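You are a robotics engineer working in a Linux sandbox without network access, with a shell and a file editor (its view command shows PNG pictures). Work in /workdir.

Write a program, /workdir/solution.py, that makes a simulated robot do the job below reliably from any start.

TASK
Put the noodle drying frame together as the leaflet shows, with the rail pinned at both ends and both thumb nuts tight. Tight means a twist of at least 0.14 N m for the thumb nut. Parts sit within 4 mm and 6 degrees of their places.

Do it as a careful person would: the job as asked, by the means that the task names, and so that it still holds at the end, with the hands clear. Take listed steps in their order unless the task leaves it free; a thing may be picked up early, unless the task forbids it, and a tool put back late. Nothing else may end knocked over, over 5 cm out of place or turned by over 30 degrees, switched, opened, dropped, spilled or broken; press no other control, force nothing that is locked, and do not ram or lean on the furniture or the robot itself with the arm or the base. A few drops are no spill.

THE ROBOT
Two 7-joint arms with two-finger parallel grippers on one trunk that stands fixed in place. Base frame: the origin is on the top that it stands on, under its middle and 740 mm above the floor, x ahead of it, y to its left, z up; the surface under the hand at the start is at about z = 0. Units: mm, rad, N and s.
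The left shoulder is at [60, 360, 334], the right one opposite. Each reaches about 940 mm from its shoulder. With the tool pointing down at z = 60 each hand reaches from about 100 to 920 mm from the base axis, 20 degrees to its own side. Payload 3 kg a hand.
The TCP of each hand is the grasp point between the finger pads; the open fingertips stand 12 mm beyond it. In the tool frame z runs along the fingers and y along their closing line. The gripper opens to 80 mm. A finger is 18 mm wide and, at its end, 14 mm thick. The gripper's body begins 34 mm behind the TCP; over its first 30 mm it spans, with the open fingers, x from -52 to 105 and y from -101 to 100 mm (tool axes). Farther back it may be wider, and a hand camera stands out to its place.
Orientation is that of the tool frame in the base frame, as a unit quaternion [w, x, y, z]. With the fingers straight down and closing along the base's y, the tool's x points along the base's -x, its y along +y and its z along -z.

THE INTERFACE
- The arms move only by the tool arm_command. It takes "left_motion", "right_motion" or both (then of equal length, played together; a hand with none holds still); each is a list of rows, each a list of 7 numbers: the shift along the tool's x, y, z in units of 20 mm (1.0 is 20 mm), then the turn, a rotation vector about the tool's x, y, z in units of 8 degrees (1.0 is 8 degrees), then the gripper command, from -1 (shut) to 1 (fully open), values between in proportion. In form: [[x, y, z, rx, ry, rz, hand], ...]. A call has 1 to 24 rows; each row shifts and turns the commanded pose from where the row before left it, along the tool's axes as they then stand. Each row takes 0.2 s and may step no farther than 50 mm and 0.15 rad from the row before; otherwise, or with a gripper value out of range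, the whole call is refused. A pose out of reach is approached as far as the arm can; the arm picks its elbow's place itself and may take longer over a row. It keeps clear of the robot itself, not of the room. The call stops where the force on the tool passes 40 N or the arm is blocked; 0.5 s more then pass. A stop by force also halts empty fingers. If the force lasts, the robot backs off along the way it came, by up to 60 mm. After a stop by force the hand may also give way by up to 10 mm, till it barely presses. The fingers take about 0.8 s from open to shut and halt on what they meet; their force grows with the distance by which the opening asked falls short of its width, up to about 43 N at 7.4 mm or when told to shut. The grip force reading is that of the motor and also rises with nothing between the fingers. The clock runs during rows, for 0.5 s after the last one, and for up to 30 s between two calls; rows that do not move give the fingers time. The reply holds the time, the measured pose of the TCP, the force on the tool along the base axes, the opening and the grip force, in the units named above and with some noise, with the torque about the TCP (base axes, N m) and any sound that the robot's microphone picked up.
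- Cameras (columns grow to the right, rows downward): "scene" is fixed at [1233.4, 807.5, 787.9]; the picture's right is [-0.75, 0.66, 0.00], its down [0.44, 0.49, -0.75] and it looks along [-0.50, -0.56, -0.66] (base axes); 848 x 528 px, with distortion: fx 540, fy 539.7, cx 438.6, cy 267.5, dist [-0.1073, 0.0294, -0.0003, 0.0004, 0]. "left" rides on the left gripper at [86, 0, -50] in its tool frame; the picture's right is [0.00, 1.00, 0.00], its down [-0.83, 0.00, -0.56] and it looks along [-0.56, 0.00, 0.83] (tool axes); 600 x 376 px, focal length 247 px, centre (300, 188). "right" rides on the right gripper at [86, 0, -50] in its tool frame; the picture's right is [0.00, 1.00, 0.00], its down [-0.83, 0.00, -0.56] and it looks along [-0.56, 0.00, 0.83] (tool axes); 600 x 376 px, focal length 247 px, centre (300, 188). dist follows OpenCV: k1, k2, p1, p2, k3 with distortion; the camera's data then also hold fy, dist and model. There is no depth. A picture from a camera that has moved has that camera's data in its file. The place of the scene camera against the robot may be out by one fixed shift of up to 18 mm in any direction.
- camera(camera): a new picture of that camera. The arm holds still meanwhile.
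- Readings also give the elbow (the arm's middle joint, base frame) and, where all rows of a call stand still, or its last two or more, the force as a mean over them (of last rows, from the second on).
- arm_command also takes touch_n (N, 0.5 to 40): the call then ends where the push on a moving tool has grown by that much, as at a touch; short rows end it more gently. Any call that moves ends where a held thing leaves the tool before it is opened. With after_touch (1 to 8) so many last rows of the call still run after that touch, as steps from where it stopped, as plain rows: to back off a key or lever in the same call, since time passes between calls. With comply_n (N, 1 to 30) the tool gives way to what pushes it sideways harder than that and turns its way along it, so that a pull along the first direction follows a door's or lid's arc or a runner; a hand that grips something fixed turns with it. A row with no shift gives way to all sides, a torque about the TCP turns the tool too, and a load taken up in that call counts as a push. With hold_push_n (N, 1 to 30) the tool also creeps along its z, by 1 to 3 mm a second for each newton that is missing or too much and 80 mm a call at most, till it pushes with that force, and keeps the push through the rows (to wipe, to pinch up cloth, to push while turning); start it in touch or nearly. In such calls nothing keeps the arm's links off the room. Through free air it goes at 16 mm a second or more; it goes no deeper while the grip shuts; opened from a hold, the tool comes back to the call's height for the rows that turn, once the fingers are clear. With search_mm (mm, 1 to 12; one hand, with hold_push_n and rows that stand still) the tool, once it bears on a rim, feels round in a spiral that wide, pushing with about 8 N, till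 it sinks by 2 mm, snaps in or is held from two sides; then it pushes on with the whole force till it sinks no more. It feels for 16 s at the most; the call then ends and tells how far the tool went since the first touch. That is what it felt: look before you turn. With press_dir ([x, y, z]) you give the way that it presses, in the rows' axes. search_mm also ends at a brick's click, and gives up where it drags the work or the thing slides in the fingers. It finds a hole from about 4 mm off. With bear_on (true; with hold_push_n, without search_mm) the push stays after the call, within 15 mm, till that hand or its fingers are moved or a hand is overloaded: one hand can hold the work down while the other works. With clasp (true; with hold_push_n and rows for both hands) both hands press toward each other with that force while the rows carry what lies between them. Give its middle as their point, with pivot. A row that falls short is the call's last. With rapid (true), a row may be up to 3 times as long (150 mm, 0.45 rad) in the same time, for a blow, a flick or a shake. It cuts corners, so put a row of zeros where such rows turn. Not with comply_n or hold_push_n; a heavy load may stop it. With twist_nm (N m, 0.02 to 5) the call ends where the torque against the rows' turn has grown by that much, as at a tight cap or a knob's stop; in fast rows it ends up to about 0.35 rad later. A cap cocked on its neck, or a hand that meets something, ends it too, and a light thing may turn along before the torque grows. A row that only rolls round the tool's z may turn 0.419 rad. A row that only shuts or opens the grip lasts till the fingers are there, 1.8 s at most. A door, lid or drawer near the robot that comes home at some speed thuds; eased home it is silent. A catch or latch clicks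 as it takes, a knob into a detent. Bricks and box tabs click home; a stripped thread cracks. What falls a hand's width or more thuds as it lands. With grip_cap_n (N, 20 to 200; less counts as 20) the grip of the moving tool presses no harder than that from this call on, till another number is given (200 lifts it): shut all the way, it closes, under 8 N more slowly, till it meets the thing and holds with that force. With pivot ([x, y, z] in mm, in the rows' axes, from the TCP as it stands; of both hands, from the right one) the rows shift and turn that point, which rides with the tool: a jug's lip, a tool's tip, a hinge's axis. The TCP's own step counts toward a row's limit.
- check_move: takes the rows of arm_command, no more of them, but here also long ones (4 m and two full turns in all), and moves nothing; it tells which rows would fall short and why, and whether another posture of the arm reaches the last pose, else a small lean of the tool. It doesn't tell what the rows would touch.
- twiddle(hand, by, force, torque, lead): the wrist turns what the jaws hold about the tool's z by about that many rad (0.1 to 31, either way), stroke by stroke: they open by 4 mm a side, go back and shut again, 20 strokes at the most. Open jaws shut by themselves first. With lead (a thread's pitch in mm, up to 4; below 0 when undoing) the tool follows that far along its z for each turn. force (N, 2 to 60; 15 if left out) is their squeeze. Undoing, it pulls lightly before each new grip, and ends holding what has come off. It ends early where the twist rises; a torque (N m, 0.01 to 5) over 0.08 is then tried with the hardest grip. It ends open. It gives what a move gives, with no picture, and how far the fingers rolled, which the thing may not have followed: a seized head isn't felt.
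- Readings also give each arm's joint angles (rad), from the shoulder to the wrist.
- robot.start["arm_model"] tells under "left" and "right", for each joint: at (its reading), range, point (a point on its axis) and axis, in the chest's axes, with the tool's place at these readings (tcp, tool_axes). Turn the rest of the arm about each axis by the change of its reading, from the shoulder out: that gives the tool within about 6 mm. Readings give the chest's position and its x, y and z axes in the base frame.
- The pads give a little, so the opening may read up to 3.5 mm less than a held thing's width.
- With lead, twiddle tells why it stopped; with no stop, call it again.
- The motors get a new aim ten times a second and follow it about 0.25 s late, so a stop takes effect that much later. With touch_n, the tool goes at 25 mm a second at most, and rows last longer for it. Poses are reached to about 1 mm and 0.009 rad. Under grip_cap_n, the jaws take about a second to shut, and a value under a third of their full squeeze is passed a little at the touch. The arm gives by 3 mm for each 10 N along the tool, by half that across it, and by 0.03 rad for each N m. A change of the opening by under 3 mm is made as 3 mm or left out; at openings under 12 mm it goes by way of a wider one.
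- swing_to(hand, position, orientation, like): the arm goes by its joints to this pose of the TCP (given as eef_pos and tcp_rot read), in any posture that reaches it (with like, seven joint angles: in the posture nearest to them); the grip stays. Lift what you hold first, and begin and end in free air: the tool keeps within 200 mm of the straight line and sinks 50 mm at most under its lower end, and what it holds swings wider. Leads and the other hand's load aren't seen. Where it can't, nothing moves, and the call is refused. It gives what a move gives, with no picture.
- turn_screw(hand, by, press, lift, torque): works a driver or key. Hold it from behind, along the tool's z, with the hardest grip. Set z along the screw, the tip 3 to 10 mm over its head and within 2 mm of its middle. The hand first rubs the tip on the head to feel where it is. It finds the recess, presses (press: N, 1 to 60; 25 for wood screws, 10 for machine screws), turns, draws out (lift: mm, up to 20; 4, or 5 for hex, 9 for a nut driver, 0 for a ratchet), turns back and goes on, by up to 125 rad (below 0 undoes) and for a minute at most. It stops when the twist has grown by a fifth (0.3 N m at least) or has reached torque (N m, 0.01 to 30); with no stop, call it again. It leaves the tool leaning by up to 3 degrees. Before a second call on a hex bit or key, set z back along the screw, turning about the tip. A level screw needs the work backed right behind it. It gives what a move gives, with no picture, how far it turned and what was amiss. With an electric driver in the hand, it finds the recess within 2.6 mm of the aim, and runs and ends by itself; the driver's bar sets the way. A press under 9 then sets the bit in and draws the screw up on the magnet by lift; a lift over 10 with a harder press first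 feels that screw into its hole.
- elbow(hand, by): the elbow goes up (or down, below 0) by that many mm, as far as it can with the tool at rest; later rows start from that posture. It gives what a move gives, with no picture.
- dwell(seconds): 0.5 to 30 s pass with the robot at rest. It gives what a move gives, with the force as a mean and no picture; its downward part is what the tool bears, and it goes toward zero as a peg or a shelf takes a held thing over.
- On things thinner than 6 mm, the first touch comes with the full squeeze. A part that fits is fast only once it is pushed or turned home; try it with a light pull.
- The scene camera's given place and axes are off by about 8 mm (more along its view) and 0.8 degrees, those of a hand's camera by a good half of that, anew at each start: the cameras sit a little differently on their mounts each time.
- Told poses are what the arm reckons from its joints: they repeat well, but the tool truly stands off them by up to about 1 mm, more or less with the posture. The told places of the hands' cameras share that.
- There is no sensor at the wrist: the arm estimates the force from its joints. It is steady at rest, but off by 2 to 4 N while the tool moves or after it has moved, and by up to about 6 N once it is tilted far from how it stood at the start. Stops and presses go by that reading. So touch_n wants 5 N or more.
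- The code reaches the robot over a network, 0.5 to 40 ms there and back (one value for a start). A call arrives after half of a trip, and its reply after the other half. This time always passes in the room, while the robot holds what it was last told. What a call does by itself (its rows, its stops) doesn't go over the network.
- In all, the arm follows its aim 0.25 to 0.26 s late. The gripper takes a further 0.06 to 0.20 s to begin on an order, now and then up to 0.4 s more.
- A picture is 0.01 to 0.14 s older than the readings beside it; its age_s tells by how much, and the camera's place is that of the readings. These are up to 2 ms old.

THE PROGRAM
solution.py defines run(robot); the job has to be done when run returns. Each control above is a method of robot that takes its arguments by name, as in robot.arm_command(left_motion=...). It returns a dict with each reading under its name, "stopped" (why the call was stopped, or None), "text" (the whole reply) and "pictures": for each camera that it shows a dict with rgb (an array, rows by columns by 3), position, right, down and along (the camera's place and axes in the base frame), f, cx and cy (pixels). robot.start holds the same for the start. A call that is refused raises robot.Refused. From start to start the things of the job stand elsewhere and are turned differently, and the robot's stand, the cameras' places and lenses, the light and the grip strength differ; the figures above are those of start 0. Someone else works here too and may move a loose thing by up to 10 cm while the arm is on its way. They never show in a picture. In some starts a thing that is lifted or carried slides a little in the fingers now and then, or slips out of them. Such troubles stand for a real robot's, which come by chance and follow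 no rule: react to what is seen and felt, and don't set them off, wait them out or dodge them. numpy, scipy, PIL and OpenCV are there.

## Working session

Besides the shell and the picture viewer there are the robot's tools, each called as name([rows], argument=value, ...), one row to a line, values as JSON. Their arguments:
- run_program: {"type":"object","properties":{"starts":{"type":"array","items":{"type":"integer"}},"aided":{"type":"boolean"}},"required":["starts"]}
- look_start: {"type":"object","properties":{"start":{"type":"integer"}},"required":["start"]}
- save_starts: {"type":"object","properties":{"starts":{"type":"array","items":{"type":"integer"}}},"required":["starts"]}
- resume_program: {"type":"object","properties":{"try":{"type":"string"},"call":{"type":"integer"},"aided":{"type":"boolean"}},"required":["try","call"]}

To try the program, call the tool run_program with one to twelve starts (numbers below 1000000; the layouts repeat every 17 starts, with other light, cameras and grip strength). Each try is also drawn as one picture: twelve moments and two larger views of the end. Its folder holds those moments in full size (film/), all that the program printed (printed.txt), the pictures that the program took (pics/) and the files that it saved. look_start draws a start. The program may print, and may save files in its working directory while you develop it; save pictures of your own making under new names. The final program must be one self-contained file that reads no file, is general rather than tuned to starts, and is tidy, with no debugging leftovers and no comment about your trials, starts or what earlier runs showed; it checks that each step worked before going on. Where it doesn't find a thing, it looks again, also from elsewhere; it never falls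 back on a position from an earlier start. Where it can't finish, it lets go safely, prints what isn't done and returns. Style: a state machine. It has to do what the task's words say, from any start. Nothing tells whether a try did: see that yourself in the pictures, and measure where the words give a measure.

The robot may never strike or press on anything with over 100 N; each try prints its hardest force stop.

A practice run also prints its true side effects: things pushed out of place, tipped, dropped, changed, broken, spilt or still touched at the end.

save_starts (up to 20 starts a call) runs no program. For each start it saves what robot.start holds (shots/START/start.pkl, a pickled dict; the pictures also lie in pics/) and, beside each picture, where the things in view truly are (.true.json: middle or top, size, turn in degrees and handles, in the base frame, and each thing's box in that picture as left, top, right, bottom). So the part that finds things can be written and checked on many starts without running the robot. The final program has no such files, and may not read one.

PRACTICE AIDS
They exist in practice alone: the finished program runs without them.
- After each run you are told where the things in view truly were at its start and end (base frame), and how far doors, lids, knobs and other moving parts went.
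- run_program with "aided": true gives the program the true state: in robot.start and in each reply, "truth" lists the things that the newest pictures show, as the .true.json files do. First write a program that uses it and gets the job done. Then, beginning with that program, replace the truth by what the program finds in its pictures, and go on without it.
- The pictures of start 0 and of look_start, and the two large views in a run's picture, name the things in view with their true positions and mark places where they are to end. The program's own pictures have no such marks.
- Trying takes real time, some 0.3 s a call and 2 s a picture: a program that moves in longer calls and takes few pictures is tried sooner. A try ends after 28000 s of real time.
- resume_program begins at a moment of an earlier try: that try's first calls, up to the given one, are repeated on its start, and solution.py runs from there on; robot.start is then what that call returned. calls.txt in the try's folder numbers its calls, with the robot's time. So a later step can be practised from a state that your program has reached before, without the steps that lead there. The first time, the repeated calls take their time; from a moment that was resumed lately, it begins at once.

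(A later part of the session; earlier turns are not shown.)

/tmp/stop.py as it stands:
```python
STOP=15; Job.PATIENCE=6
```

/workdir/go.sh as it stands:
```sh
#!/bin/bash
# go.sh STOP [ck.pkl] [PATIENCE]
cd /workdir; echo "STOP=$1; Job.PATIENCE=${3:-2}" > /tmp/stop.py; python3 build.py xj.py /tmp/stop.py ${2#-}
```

```bash
cd /workdir && ./go.sh 15 runs/034_start63/ck_04.pkl 6 && ls -la solution.py && ls runs/034_start63 | head -30 && cat build.py harness.py xj.py
```

```text
resume at call 249
2749 lines
-rw-r--r-- 1 agent agent 144052 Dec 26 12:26 solution.py
calls.txt
ck_00.pkl
ck_01.pkl
ck_02.pkl
ck_03.pkl
ck_04.pkl
film
film.png
log.txt
pics
printed.txt
solution.py
v001s.pkl
v002l.pkl
v003l.pkl
v004r.pkl
v005r.pkl
v006r.pkl
v007r.pkl
v008r.pkl
v009l.pkl
v010l.pkl
v011l.pkl
v012l.pkl
v013s.pkl
v014l.pkl
v015l.pkl
v016s.pkl
v017l.pkl
v018s.pkl
"""build.py                       -> final solution.py
   build.py exp.py [ck_x.pkl]     -> solution.py = sources + dev harness + experiment files (+ embedded checkpoint)"""
import glob,sys,base64,zlib,pickle
src='\n\n'.join(open(f).read().rstrip('\n')+'\n' for f in sorted(glob.glob('/workdir/src/*.py')))
if len(sys.argv)>1:
    src+='\n\nCK=None\n'+open('/workdir/harness.py').read()
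    for f in sys.argv[1:]:
        if f.endswith('.pkl'):
            src+='\nCK=%r\n'%base64.b64encode(zlib.compress(open(f,'rb').read())); print('resume at call',pickle.load(open(f,'rb'))['call'])
        else: src+='\n\n'+open(f).read()
if len(sys.argv)==1: src=''.join(l for l in src.splitlines(True) if 'file=LOG' not in l)
compile(src,'solution.py','exec')
open('/workdir/solution.py','w').write(src); print(len(src.splitlines()),'lines')
import pickle,time as _time
np.set_printoptions(precision=2,suppress=True,linewidth=200)
LOG=open('log.txt','w',buffering=1)
def log(*a): print(*a,file=LOG)
class Spy:
    def __init__(s,robot): s._r=robot; s.start=robot.start; s.Refused=robot.Refused; s.n=0; s.truth={}; s.time=0; s.last=robot.start; s.note(robot.start)
    def note(s,r):
        if r.get('truth'): s.lasttruth=r['truth']
    def __getattr__(s,k):
        f=getattr(s._r,k)
        def g(**a):
            try: r=f(**a)
            except s.Refused as e:
                log('REFUSED',k,e,np.round(a.get('position',0)),np.round(a.get('like',0),2),s.last.get(a.get('hand','left')+'_joint angles')); raise
            s.n+=1; s.note(r)
            if k=='camera':
                log(f'#{s.n} camera',a['camera']); s.pic=r['pictures'][a['camera']]
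            else:
                before,s.last=s.last,r
                h=a.get('hand') or ('left' if 'left_motion' in a else 'right')
                ex={x:(np.round(y,2).tolist() if isinstance(y,(list,float)) else y) for x,y in a.items() if x not in('hand','position','orientation','like','left_motion','right_motion')}
                if k=='arm_command': ex['rows']=len(a[h+'_motion'])
                if k=='swing_to':
                    ex['dq']=round(float(np.abs(np.array(a['like'])-r[h+'_joint angles']).max()),3)
                    if ex['dq']>0.06: log('  SWING from',before[h+'_joint angles'],'like',np.round(a['like'],2),'to',np.round(a['position']),'got',r[h+'_joint angles'])
                log(f"#{s.n} t={r['time']:.1f} {k[:5]} {h[0]} {r[h+'_eef_pos']} F{r[h+'_ft_force']} gap {r[h+'_finger_gap']}",ex,('STOP '+r['stopped'].split('): ')[-1][:34]) if r['stopped'] else '')
                extra=[l for l in r['text'].split('\n') if l and not l.startswith(('left_','right_','time','chest','truth','stopped','left joints allow','right joints allow','stops so far'))]
                if extra: log('    ',' | '.join(extra)[:400])
            return r
        return g
def keep(view,name,**more):
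    d=dict(rgb=view.rgb,focal=view.focal,centre=view.centre,dist=view.distortion,mount=view.mount.local,owner=view.mount.parent,tools={k:n.local for k,n in view.tools.items()},bulk=(view.bulk.poses,view.bulk.halves,view.bulk.radii),**more)
    pickle.dump(d,open(name+'.pkl','wb'))
import base64,zlib
_N=[0]
_oldpic=Workplace.picture
def _pic(self,camera):
    v=_oldpic(self,camera); _N[0]+=1; v.name=f'v{_N[0]:03d}{camera[0]}'; log('   =',v.name); VIEWS.append((v,self)); return v
VIEWS=[]
Workplace.picture=_pic
def dump_state(w):
    idx={id(p):k for k,p in enumerate(w.parts)}
    return dict(parts=[(p.kind,p.local.copy(),idx.get(id(p.parent),p.parent if isinstance(p.parent,str) else None),{k:v for k,v in vars(p).items() if k not in('kind','local','parent','shape')}) for p in w.parts],
        hands={n:dict(mount=h.mount.local,told=h.told_mount,aim=h.aim,opening=h.opening,parked=h.parked,held=h.held_width,load=idx.get(id(h.load))) for n,h in w.hands.items()},scene=w.scene_mount.local,colours=w.table_colours,bare=None if w.bare_table is None else np.packbits(w.bare_table),top=w.table_top)
def flush():
    for v,w in VIEWS: keep(v,v.name,state=dump_state(w))
    VIEWS.clear()
_oldcall=Hand.call
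def _call(self,control,**a):
    flush(); return _oldcall(self,control,**a)
Hand.call=_call
def checkpoint(w,name,**more):
    r=w.robot; st={k:v for k,v in r.start.items() if k not in('pictures','truth','text')}
    st['pictures']={c:{k:v for k,v in p.items() if k!='rgb'} for c,p in r.start['pictures'].items()}
    pickle.dump(dict(state=dump_state(w),start=st,call=r.n,last={k:v for k,v in r.last.items() if k not in('pictures','truth','text')},**more),open(f'ck_{name}.pkl','wb')); log('CHECKPOINT',name,'call',r.n,'cpu',round(_time.process_time(),1))
def load_state(w,s):
    w.parts=[Part(k,T) for k,T,_,_ in s['parts']]
    for p,(_,_,par,ex) in zip(w.parts,s['parts']): p.parent=w.parts[par] if isinstance(par,int) else par; vars(p).update(ex)
    for p in w.parts:
        if p.parent is not None and p.anchor is None: p.anchor=p.local if isinstance(p.parent,str) else shift(np.sign(p.local[0,3])*POST_X,0,PLANK_TOP)
    w.plank=next((p for p in w.parts if p.kind=='plank'),None)
    for n,d in s['hands'].items():
        h=w.hands[n]; h.mount.local,h.told_mount,h.aim,h.opening,h.parked=d['mount'],d['told'],d['aim'],d['opening'],d['parked']; h.held_width=d.get('held',0); h.load=None if d['load'] is None else w.parts[d['load']]
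    w.scene_mount.local=s['scene']; w.table_colours=s['colours']; w.unseen=Boxes()
    G=ground(REACH,4)
    if 'top' in s: w.bare_table=np.unpackbits(s['bare'])[:G[...,0].size].reshape(G.shape[:2])>0; w.table_top=s['top']
    else:
        O=ground(((150,980),(-800,900)),4); b=np.unpackbits(s['bare'])[:O[...,0].size].reshape(O.shape[:2]); w.table_top=np.percentile(O[b>0][:,:2],(.7,99.3),axis=0).T
        w.bare_table=cv2.medianBlur(sample(b,(G[...,:2]-(150,-800))/4),3)>0
def resumed(robot):
    ck=pickle.loads(zlib.decompress(base64.b64decode(CK))); robot.start=ck['start']; robot.n=ck['call']; robot.last=ck['last']
    w=Workplace(robot); w.read(ck['last']); load_state(w,ck['state']); _N[0]=ck['call']; return w,ck
def slots_of(w):
    slots=frame_slots(w.plank)
    for s in slots:
        if s.host.part is not None:
            c=[p for p in w.parts if p.kind==s.kind and isinstance(p.parent,Part) and length(p.world()[:3,3]-s.seat()[:3,3])<(30 if s.kind=='rail' else 14)]
            if c and s.kind=='rail' and c[0].local[0,0]<0 and not any(p.parent is c[0] for p in w.parts): c[0].attach(c[0].parent,c[0].local@turn(Z,180))
            s.part=c[0] if c else None; s.settled=bool(c) and length(s.error())<4
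    return slots
def truths(robot,*names): return [(t['name'],t['centre'],{k:v for k,v in t.items() if k not in('name','centre','box','size')}) for t in getattr(robot,'lasttruth',[]) if any(n in t['name'] for n in names)]
def six(T): return np.r_[T[:3,3],np.degrees(spin_of(T))].round(2)
_oldread=Workplace.read
TRACK=[]
def _read(self,reply):
    _oldread(self,reply); TRACK.append((getattr(self.robot,'n',0),{n:(h.joints,h.gap) for n,h in self.hands.items()}))
    if 'leant' in reply.get('text','') or reply.get('stopped'):
        for n,h in self.hands.items():
            g=h.arm.link_bulk(h.joints).gaps(self.obstacles(),60)
            if g.min()<30: log('   near',n,h.joints.tolist(),g.round(0))
Workplace.read=_read
def shares(result):
    parts=list(dict.fromkeys(m.part for m in result.matches)); out={}
    for p in parts:
        if result.expected(p)>3: out.setdefault(p.kind,[]).append('%.2f/%d'%(result.share(p),result.expected(p)))
    return ' '.join(k+' '+','.join(v) for k,v in out.items())
_oldmeasure=measure_frame
def measure_frame(*a,**k):
    r=_oldmeasure(*a,**k); log('  fit',shares(r)); return r
def judge(robot):
    things={}
    for c in ('left','right','scene'):
        for t in robot.camera(camera=c).get('truth') or []: things[(t['name'],tuple(t['centre']))]=t
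    things=list(things.values()); pl=[t for t in things if 'plank' in t['name']]
    if not pl: return
    P=inverse(shift(*pl[0]['centre'][:2],0)@turn(Z,pl[0]['yaw']))
    places={'upright':[(s*116,0,118.5) for s in (-1,1)],'rail':[(0,0,97.5)],'pin':[(s*134,0,101.5) for s in (-1,1)],'arm':[(s*116,0,209) for s in (-1,1)],'nut':[(s*116,0,228) for s in (-1,1)],'rod':[(0,y,216.8) for y in NOTCHES]}
    out=[]
    for k,ps in places.items():
        c=np.array([carry(P,t['centre']) for t in things if t['name'].endswith(k)]).reshape(-1,3)
        out.append(k+' '+' '.join('%.1f'%np.linalg.norm(c-p,axis=1).min() if len(c) else '-' for p in ps))
    log('JUDGE',' | '.join(out),'t',robot.last['time'])
def run(robot):
    robot=Spy(robot)
    try:
        if CK:
            w,ck=resumed(robot); job=Job.__new__(Job); job.place=w; job.slots=slots_of(w); job.slot=job.plan=None; job.troubles=0; job.fetched=[]; job.inspected=False; job.robot=robot; state=job.choose
        else: job=Job(robot); state=job.survey
        old=Job.choose; seen=[None]
        def choose(self):
            n=sum(s.part is not None for s in self.slots)
            if n!=seen[0]:
                if seen[0] is not None or not CK: checkpoint(self.place,'%02d'%n)
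                seen[0]=n
            if n>=STOP and n<15 and all(s.settled for s in self.slots if s.part): return None
            return old(self)
        Job.choose=choose
        if CK: state=job.choose
        job.run(state)
        judge(robot)
    finally: flush()
```

```bash
cd /workdir && cat src/a_geometry.py src/b_shapes.py
```

```text
import contextlib
import copy
import functools
import itertools
from types import SimpleNamespace

import cv2
import numpy as np
from scipy.optimize import linear_sum_assignment
from scipy.spatial import cKDTree
from scipy.spatial.transform import Rotation

# ----------------------------------------------------------------------------
# Geometry: poses are 4 x 4 matrices, lengths are mm, angles are degrees
# ----------------------------------------------------------------------------

X, Y, Z = np.eye(3)
HANDS = ("left", "right")


def unit(v):
    v = np.asarray(v, float)
    return v / np.maximum(np.linalg.norm(v, axis=-1, keepdims=True), 1e-12)


def length(v):
    return float(np.linalg.norm(v))


def pose(rotation=None, position=(0, 0, 0)):
    T = np.eye(4)
    if rotation is not None:
        T[:3, :3] = rotation
    T[:3, 3] = position
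    return T


def shift(x, y=None, z=None):
    return pose(None, x if y is None else (x, y, z))


def spin(vector):
    """Rotation matrix of a rotation vector in radians."""
    return cv2.Rodrigues(np.asarray(vector, float))[0]


def spin_of(R):
    """Rotation vector in radians of a rotation matrix or pose."""
    return Rotation.from_matrix(R[:3, :3]).as_rotvec()


def turn(axis, degrees):
    return pose(spin(unit(axis) * np.radians(degrees)))


def about(point, T):
    """The motion T carried out about a point instead of the origin."""
    return shift(point) @ T @ shift(-np.asarray(point, float))


def inverse(T):
    return pose(T[:3, :3].T, -T[:3, :3].T @ T[:3, 3])


def carry(T, points):
    return np.asarray(points, float) @ T[:3, :3].T + T[:3, 3]


def angle_between(a, b):
    return float(np.degrees(np.arccos(np.clip(unit(a) @ unit(b), -1, 1))))


def apart(A, B):
    """Distance and angle between two poses."""
    return length(A[:3, 3] - B[:3, 3]), np.degrees(length(spin_of(inverse(A) @ B)))


def blend(A, B, s):
    R = A[:3, :3] @ spin(s * spin_of(inverse(A) @ B))
    return pose(R, (1 - s) * A[:3, 3] + s * B[:3, 3])


def heading(v):
    return float(np.degrees(np.arctan2(v[1], v[0])))


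def levelled(T):
    """The pose set flat on the table."""
    return shift(*T[:2, 3], 0) @ turn(Z, heading(T[:3, 0]))


def aligned(a, b):
    """The smallest turn that takes the direction a into b."""
    axis = np.cross(unit(a), unit(b))
    return turn(axis, angle_between(a, b)) if length(axis) > 1e-9 else pose()


class Boxes:
    """Oriented boxes: poses (..., n, 4, 4) of their middles, half sizes (n, 3) and
    the radii (n) by which they are padded all round."""

    def __init__(self, poses=(), halves=(), radii=0.0):
        self.poses = np.asarray(poses, float) if len(poses) else np.zeros((0, 4, 4))
        self.halves = np.asarray(halves, float).reshape(-1, 3)
        self.radii = np.zeros(len(self.halves)) + radii

    def __len__(self):
        return len(self.halves)

    @classmethod
    def spanning(cls, *spans, rounded=0.0):
        """From ((x0, x1), (y0, y1), (z0, z1)) ranges."""
        spans = np.array(spans, float)
        halves = np.abs(np.diff(spans, axis=2)[..., 0]) / 2
        return cls([shift(s.mean(1)) for s in spans], halves - rounded, rounded)

    @classmethod
    def capsule(cls, a, b, radius):
        a, b = np.asarray(a, float), np.asarray(b, float)
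        way = (b - a) * (1 if b[2] >= a[2] else -1)
        return cls([shift((a + b) / 2) @ aligned(Z, way)], [(0, 0, length(way) / 2)], radius)

    @classmethod
    def joined(cls, groups):
        groups = [g for g in groups if len(g)]
        if not groups:
            return cls()
        return cls(np.concatenate([g.poses for g in groups], axis=-3),
                   np.concatenate([g.halves for g in groups]), np.concatenate([g.radii for g in groups]))

    def moved(self, T):
        return Boxes(T[..., None, :, :] @ self.poses, self.halves, self.radii)

    def grown(self, by):
        return Boxes(self.poses, self.halves, self.radii + by)

    def hide(self, points, eye):
        """Which of the points are hidden from the eye by these boxes."""
        if not len(self) or not len(points):
            return np.zeros(len(points), bool)
        R, c, half = self.poses[:, :3, :3], self.poses[:, :3, 3], self.halves + self.radii[:, None]
        middle = points.mean(0)
        way = middle - eye
        s = np.clip((c - eye) @ way / (way @ way), 0, 1)
        reach = np.linalg.norm(points - middle, axis=1).max() + np.linalg.norm(half, axis=1)
        near = np.linalg.norm(eye + s[:, None] * way - c, axis=1) < reach
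        R, c, half = R[near], c[near], half[near, None]
        start = (eye - c)[:, None] @ R
        step = (points - eye) @ R
        step = np.where(np.abs(step) < 1e-9, 1e-9, step)
        a, b = (-half - start) / step, (half - start) / step
        enter, leave = np.minimum(a, b).max(2), np.maximum(a, b).min(2)
        return ((enter < leave) & (enter > 0) & (enter < 1)).any(0)

    def gaps(self, other, limit=40.0):
        """Least separation of each of these boxes from the others, at most limit."""
        poses = self.poses.reshape(-1, 4, 4)
        result = np.full(len(poses), float(limit))
        if not len(self) or not len(other):
            return result.reshape(self.poses.shape[:-2])
        index = np.arange(len(poses)) % len(self)
        halves, radii = self.halves[index], self.radii[index]
        reach = np.linalg.norm(halves, axis=1) + radii + limit
        for T, half, radius in zip(other.poses, other.halves, other.radii):
            offset = (poses[:, :3, 3] - T[:3, 3]) @ T[:3, :3]
            outside = np.sign(offset) * np.maximum(np.abs(offset) - half, 0)
            i = np.flatnonzero(np.einsum("nk,nk->n", outside, outside) < (reach + radius) ** 2)
            if not len(i):
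                continue
            A = poses[i, :3, :3].transpose(0, 2, 1) @ T[:3, :3]
            B = np.broadcast_to(np.eye(3), A.shape)
            crossed = np.cross(A[:, :, None], B[:, None]).reshape(-1, 9, 3)
            axes = np.concatenate([A, B, crossed, outside[i, None]], axis=1)
            norms = np.linalg.norm(axes, axis=2)
            gap = (np.abs(axes @ offset[i, :, None])[..., 0] - np.abs(axes) @ half
                   - (np.abs(axes @ A.transpose(0, 2, 1)) @ halves[i, :, None])[..., 0])
            gap = np.where(norms > 1e-3, gap / np.maximum(norms, 1e-3), -np.inf).max(1)
            result[i] = np.minimum(result[i], gap - radii[i] - radius)
        return result.reshape(self.poses.shape[:-2])
# ----------------------------------------------------------------------------
# Models of the parts, each in the axes that it has in the finished frame:
# x along the plank, y across it, z up
# ----------------------------------------------------------------------------

PLANK_TOP = 28.0
POST_X = 116.0           # middle of each upright from the middle of the plank
TENON = 25.0             # length of an upright's lower tenon
WINDOW = 70.0            # height of the rail's window over the lower shoulder
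SHOULDER = 170.0         # height of the upper shoulder over the lower one
NECK_TOP = 190.0         # end of the upper tenon
STUD_TOP = 207.0
RAIL_END = 152.0
PIN_X = 134.0
SHANK = 28.0
ARM_TOP = 22.0
NOTCHES = (-92.0, -62.0, -32.0, 32.0, 62.0, 92.0)
NOTCH_FLOOR = 12.7
ROD_RADIUS = 6.0
NUT_TOP = 16.0


class Shape:
    """Edges to be matched with pictures, and boxes that stand for the solid."""

    STEP = 2.5

    def __init__(self, kind, colour):
        self.kind, self.colour = kind, colour
        self.edges = np.zeros((0, 14))   # point, tangent, both face normals, convex, smooth
        self.lathes = []
        self.solid = Boxes()             # lies within the part: what hides things
        self.hull = Boxes()              # encloses the part: what the robot avoids

    def edge(self, a, b, n1, n2, convex=True):
        a, b = np.asarray(a, float), np.asarray(b, float)
        count = max(1, int(length(b - a) / self.STEP) - 1)
        s = np.linspace(0, 1, count + 2)[1:-1, None]
        rest = np.tile(np.r_[unit(b - a), unit(n1), unit(n2), convex, False], (count, 1))
        self.edges = np.vstack([self.edges, np.hstack([a + s * (b - a), rest])])

    def prism(self, outline, axes, low, high, hole=False):
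        """An anticlockwise outline in the first two axes, drawn out along the third."""
        u, v, w = np.array(axes, float)
        outline = np.array(outline[::-1] if hole else outline, float)
        sides = np.roll(outline, -1, 0) - outline
        points = outline[:, :1] * u + outline[:, 1:] * v
        normals = unit(sides[:, 1:] * u - sides[:, :1] * v)
        for k, a in enumerate(points):
            b = points[(k + 1) % len(points)]
            self.edge(a + low * w, b + low * w, normals[k], -w)
            self.edge(a + high * w, b + high * w, normals[k], w)
            convex = sides[k - 1, 0] * sides[k, 1] > sides[k - 1, 1] * sides[k, 0]
            self.edge(a + low * w, a + high * w, normals[k - 1], normals[k], convex)

    def ring(self, T, radius, before, after, convex=True, smooth=False):
        """A circle about T's z between two faces with (radial, axial) normals."""
        a = np.linspace(0, 2 * np.pi, max(16, int(radius * 3.5)), endpoint=False)
        out = np.c_[np.cos(a), np.sin(a), 0 * a] @ T[:3, :3].T
        axis = T[:3, 2]
        rows = np.hstack([T[:3, 3] + radius * out, np.cross(axis, out),
                          before[0] * out + before[1] * axis, after[0] * out + after[1] * axis,
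                          np.tile([convex, smooth], (len(a), 1))])
        self.edges = np.vstack([self.edges, rows])

    def lathe(self, profile, T=pose()):
        """A (radius, height) profile, from the bottom up, turned about T's z."""
        profile = np.array(profile, float)
        sides = unit(np.diff(profile, axis=0))
        normals = np.c_[sides[:, 1], -sides[:, 0]]
        for k in range(1, len(sides)):
            convex = sides[k - 1, 0] * sides[k, 1] > sides[k - 1, 1] * sides[k, 0]
            self.ring(T @ shift(0, 0, profile[k, 1]), profile[k, 0], normals[k - 1], normals[k], convex,
                      smooth=sides[k - 1] @ sides[k] > 0.8)
        for (r0, h0), (r1, h1), normal in zip(profile, profile[1:], normals):
            if h1 - h0 > 1.5:
                self.lathes.append((T, r0, h0, r1, h1, normal))
                r = min(r0, r1)
                core = Boxes.spanning(*[((-a * r, a * r), (-b * r, b * r), (h0, h1))
                                        for a, b in ((.92, .38), (.7, .7), (.38, .92))])
                self.solid = Boxes.joined([self.solid, core.moved(T)])

    def fill(self, *spans):
        self.solid = Boxes.joined([self.solid, Boxes.spanning(*spans)])

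    @functools.cache
    def inner_points(self):
        """Points spread evenly through the solid."""
        random, volumes = np.random.default_rng(0), self.solid.halves.prod(1)
        boxes = random.choice(len(volumes), 160, p=volumes / volumes.sum())
        return np.array([carry(self.solid.poses[k], random.uniform(-0.95, 0.95, 3) * self.solid.halves[k])
                         for k in boxes])

    def middle(self):
        return (self.edges[:, :3].min(0) + self.edges[:, :3].max(0)) / 2

    def outline(self, eye):
        """Points, tangents, outward directions, convexity and whether they are on
        the silhouette, of the edges that face an eye (given in the part's axes)."""
        e = self.edges
        sight = eye - e[:, :3]
        front1, front2 = (sight * e[:, 6:9]).sum(1) > 0, (sight * e[:, 9:12]).sum(1) > 0
        keep = np.select([e[:, 13] > 0, e[:, 12] > 0], [front1 ^ front2, front1 | front2], front1 & front2)
        rows = [np.c_[e[:, :6], unit(e[:, 6:9] + e[:, 9:12]), e[:, 12], front1 ^ front2][keep]]
        for T, r0, h0, r1, h1, (radial, axial) in self.lathes:
            local = carry(inverse(T), eye)
            cosine = (r0 * radial - axial * (local[2] - h0)) / (radial * np.hypot(*local[:2]) + 1e-9)
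            if abs(cosine) >= 1:
                continue
            for a in np.arctan2(local[1], local[0]) + np.array([-1, 1]) * np.arccos(cosine):
                out, axis = T[:3, :3] @ (np.cos(a), np.sin(a), 0), T[:3, 2]
                start, end = (T[:3, 3] + r * out + h * axis for r, h in ((r0, h0), (r1, h1)))
                count = max(1, int((h1 - h0) / 2) - 1)
                s = np.linspace(0, 1, count + 2)[1:-1, None]
                rest = np.r_[unit(end - start), radial * out + axial * axis, 1, 1]
                rows.append(np.hstack([start + s * (end - start), np.tile(rest, (count, 1))]))
        rows = np.vstack(rows)
        return rows[:, :3], rows[:, 3:6], rows[:, 6:9], rows[:, 9] > 0, rows[:, 10] > 0


def rectangle(half_u, half_v, u=0.0, v=0.0):
    return [(u - half_u, v - half_v), (u + half_u, v - half_v),
            (u + half_u, v + half_v), (u - half_u, v + half_v)]


def mirrored(half_outline):
    return list(half_outline) + [(-u, v) for u, v in half_outline[::-1]]


def both(half):
    return -half, half


def plank_shape():
    s = Shape("plank", "brown")
    s.prism(rectangle(150, 60), (X, Y, Z), 0, PLANK_TOP)
    for side in both(1):
        s.prism(rectangle(8.5, 15.5, side * POST_X), (X, Y, Z), 0, PLANK_TOP, hole=True)
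        s.fill((both(150), (side * 15.5, side * 60), (0, PLANK_TOP)),
               ((side * (POST_X + 8.5), side * 150), both(60), (0, PLANK_TOP)))
    s.fill((both(POST_X - 8.5), both(60), (0, PLANK_TOP)))
    s.hull = Boxes.spanning((both(150), both(60), (0, PLANK_TOP)))
    return s


def upright_shape():
    s, half = Shape("upright", "pale"), 10.6
    s.prism(mirrored([(15, -TENON), (15, 0), (23, 0), (23, SHOULDER), (10, SHOULDER), (10, NECK_TOP)]),
            (Y, Z, X), -8, 8)
    s.prism(rectangle(half, half, 0, WINDOW), (Y, Z, X), -8, 8, hole=True)
    s.lathe([(3, NECK_TOP), (3, STUD_TOP), (0, STUD_TOP)])
    tenons = (both(8), both(15), (-TENON, 0)), (both(8), both(10), (SHOULDER, NECK_TOP))
    s.fill((both(8), both(23), (0, WINDOW - half)), (both(8), both(23), (WINDOW + half, SHOULDER)),
           (both(8), (half, 23), (0, SHOULDER)), (both(8), (-23, -half), (0, SHOULDER)), *tenons)
    s.hull = Boxes.spanning((both(8), both(23), (0, SHOULDER)), *tenons,
                            (both(3), both(3), (NECK_TOP, STUD_TOP)))
    return s


def rail_shape():
    s, body, tip = Shape("rail", "brown"), RAIL_END - 4, 8.4
    for a, b in itertools.product(both(1), both(1)):
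        s.edge((-body, 10 * a, 10 * b), (body, 10 * a, 10 * b), a * Y, b * Z)
        for u, v in ((Y, Z), (Z, Y)):
            taper = b * u + 0.4 * a * X
            for x, half, neighbour in ((RAIL_END, tip, a * X), (body, 10, b * u)):
                middle = a * x * X + half * b * u
                s.edge(middle - half * v, middle + half * v, neighbour, taper)
        s.ring(shift(a * PIN_X, 0, 10 * b), 4.6, (0, b), (0, b))
    s.fill((both(body), both(10), both(10)), (both(RAIL_END), both(tip), both(tip)))
    s.hull = Boxes.spanning((both(RAIL_END), both(10), both(10)))
    return s


def arm_shape():
    s, half, bevel = Shape("arm", "brown"), 6.6, 2.0
    side, lands = [(108, 0), (108, ARM_TOP - bevel), (108 - bevel, ARM_TOP)], [108 - bevel]
    for y in NOTCHES[:2:-1]:
        side += [(y + half + bevel, ARM_TOP), (y + half, ARM_TOP - bevel), (y + half, NOTCH_FLOOR),
                 (y - half, NOTCH_FLOOR), (y - half, ARM_TOP - bevel), (y - half - bevel, ARM_TOP)]
        lands += [y + half + bevel, y - half - bevel]
    side[-2:] = [(NOTCHES[3] - half, ARM_TOP)]
    s.prism(mirrored(side), (Y, Z, X), -14, 14)
    s.prism(rectangle(8.5, 10.5), (X, Y, Z), 0, ARM_TOP, hole=True)
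    for sign in both(1):
        s.fill((both(14), (sign * 10.5, sign * 108), (0, NOTCH_FLOOR)),
               (both(14), (sign * 10.5, sign * (NOTCHES[3] - half)), (0, ARM_TOP)),
               ((sign * 8.5, sign * 14), both(10.5), (0, ARM_TOP)),
               *[(both(14), (sign * a, sign * b), (0, ARM_TOP)) for a, b in zip(lands[:-1:2], lands[1::2])])
    s.hull = Boxes.spanning((both(14), both(108), (0, ARM_TOP)))
    return s


def pin_shape():
    s = Shape("pin", "red")
    s.lathe([(0, -SHANK), (3.2, -SHANK), (4, 0.9 - SHANK), (4, 0), (8, 0), (9, 1), (9, 15), (6, 20), (0, 20)])
    s.hull = Boxes.spanning((both(4), both(4), (-SHANK, 0)), (both(8.5), both(8.5), (0, 20)))
    return s


def nut_shape():
    s = Shape("nut", "brass")
    s.lathe([(0, 0), (7, 0), (7, 5.5), (12.5, 5.5), (12.5, NUT_TOP - 1), (11.5, NUT_TOP), (0, NUT_TOP)])
    s.ring(shift(0, 0, NUT_TOP - 0.8), 3.1, (0, 1), (0, 1))
    s.hull = Boxes.spanning((both(12), both(12), (0, NUT_TOP)))
    return s


def rod_shape():
    s = Shape("rod", "pale")
    s.lathe([(0, -150), (ROD_RADIUS, -150), (ROD_RADIUS, 150), (0, 150)], turn(Y, 90))
    s.hull = Boxes.spanning((both(150), both(ROD_RADIUS), both(ROD_RADIUS)))
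    return s


def block_shape():
    s = Shape("block", "blue")
    s.prism(rectangle(50, 20), (X, Y, Z), 0, 30)
    for side in both(1):
        s.ring(shift(side * 25, 0, 30), 5, (0, 1), (0, 1))
    s.fill((both(50), both(20), (0, 30)))
    s.hull = s.solid
    return s


def leaflet_shape():
    """The origin is the middle of the sheet's lower edge; the print faces along x."""
    s, lean = Shape("leaflet", "paper"), turn(Y, -30)
    sheet = carry(lean, [(0, y, z) for y, z in rectangle(210, 150, 0, 150)])
    for a, b in zip(sheet, np.roll(sheet, -1, 0)):
        out = np.cross(b - a, lean[:3, 0])
        s.edge(a, b, lean[:3, 0] + 1e-5 * out, -lean[:3, 0] + 1e-5 * out)
    s.solid = Boxes.spanning(((-2, -0.5), both(209), (1, 299))).moved(lean)
    s.hull = Boxes.joined([Boxes.spanning(((-12, 0), both(210), (0, 300))).moved(lean),
                           Boxes.spanning(((-185, 0), both(210), (0, 6)),
                                          ((-185, -110), both(210), (0, 190)))])
    return s


SHAPES = {s.kind: s for s in (plank_shape(), upright_shape(), rail_shape(), arm_shape(), pin_shape(),
                              nut_shape(), rod_shape(), block_shape(), leaflet_shape())}


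class Node:
    """A pose relative to a parent: the room (None), another node or a hand's name."""

    def __init__(self, local, parent=None):
        self.local, self.parent = local, parent
        self.anchor = None      # the middle of its leeway, if that is not where it was last seen

    def attach(self, parent, local):
        self.parent, self.local, self.anchor = parent, local, local if parent else None

    def chain(self, tools):
        parent = tools[self.parent] if isinstance(self.parent, str) else self.parent
        return [self] + (parent.chain(tools) if parent else [])

    def rides_on(self, other):
        return isinstance(self.parent, Node) and (self.parent is other or self.parent.rides_on(other))

    def world(self, tools=None):
        T = np.eye(4)
        for node in self.chain(tools):
            T = node.local @ T
        return T


class Part(Node):
    def __init__(self, kind, local, parent=None):
        super().__init__(local, parent)
        self.kind, self.shape = kind, SHAPES[kind]
```

resume_program(try="034_start63", call=249, aided=true)

```text
start 63: the program ran to its end; ended at 1286 s after 435 calls; force stops 0; side effects: none; picture: runs/035_start63/film.png
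truly, at the start (base frame, mm): frame plank middle [573.0, 166.0, 14.0], turned -102.0 degrees; frame upright middle [693.0, 375.0, 8.0], turned 9.0 degrees; notched arm middle [702.0, 519.0, 11.0], turned 88.0 degrees; locking pin middle [777.0, 228.0, 24.0], turned -174.0 degrees; frame upright middle [690.0, 448.0, 8.0], turned 3.0 degrees; notched arm middle [701.0, 713.0, 11.0], turned 139.0 degrees; locking pin middle [856.0, 272.0, 26.0], turned -103.0 degrees; frame rail middle [712.0, 152.0, 10.0], turned 98.0 degrees; drying rod middle [711.0, -284.0, 16.0], turned -161.0 degrees; drying rod middle [698.0, -247.0, 16.0], turned -161.0 degrees; drying rod middle [683.0, -205.0, 16.0], turned -161.0 degrees; drying rod middle [670.0, -165.0, 16.0], turned -161.0 degrees; drying rod middle [656.0, -125.0, 16.0], turned -161.0 degrees; drying rod middle [643.0, -86.0, 16.0], turned -161.0 degrees; thumb nut middle [825.0, 0.0, 8.0], turned -94.0 degrees; thumb nut middle [778.0, 141.0, 8.0], turned -17.0 degrees
truly, at the end (base frame, mm): frame plank middle [574.0, 166.0, 14.0], turned -102.0 degrees; frame upright middle [550.0, 54.0, 118.0], turned -103.0 degrees; notched arm middle [597.0, 279.0, 209.0], turned 76.0 degrees; locking pin middle [547.0, 37.0, 101.0], turned -18.0 degrees; frame upright middle [597.0, 279.0, 118.0], turned -103.0 degrees; notched arm middle [550.0, 54.0, 209.0], turned 78.0 degrees; locking pin middle [601.0, 298.0, 101.0], turned -146.0 degrees; frame rail middle [574.0, 167.0, 97.0], turned 78.0 degrees; drying rod middle [634.0, 154.0, 217.0], turned -102.0 degrees; drying rod middle [605.0, 160.0, 217.0], turned -102.0 degrees; drying rod middle [513.0, 177.0, 217.0], turned 78.0 degrees; drying rod middle [543.0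, 173.0, 217.0], turned -102.0 degrees; drying rod middle [484.0, 185.0, 217.0], turned -102.0 degrees; drying rod middle [664.0, 147.0, 217.0], turned -102.0 degrees; thumb nut middle [550.0, 54.0, 228.0], turned 76.0 degrees; thumb nut middle [597.0, 279.0, 228.0], turned 5.0 degrees
Trouble: the pin cannot be brought to its place as it is held.
Trouble: the nut does not sit in the fingers as it should.
Trouble: the nut does not sit in the fingers as it should.
Trouble: the rod has slipped out of the fingers.
The frame is together.
```

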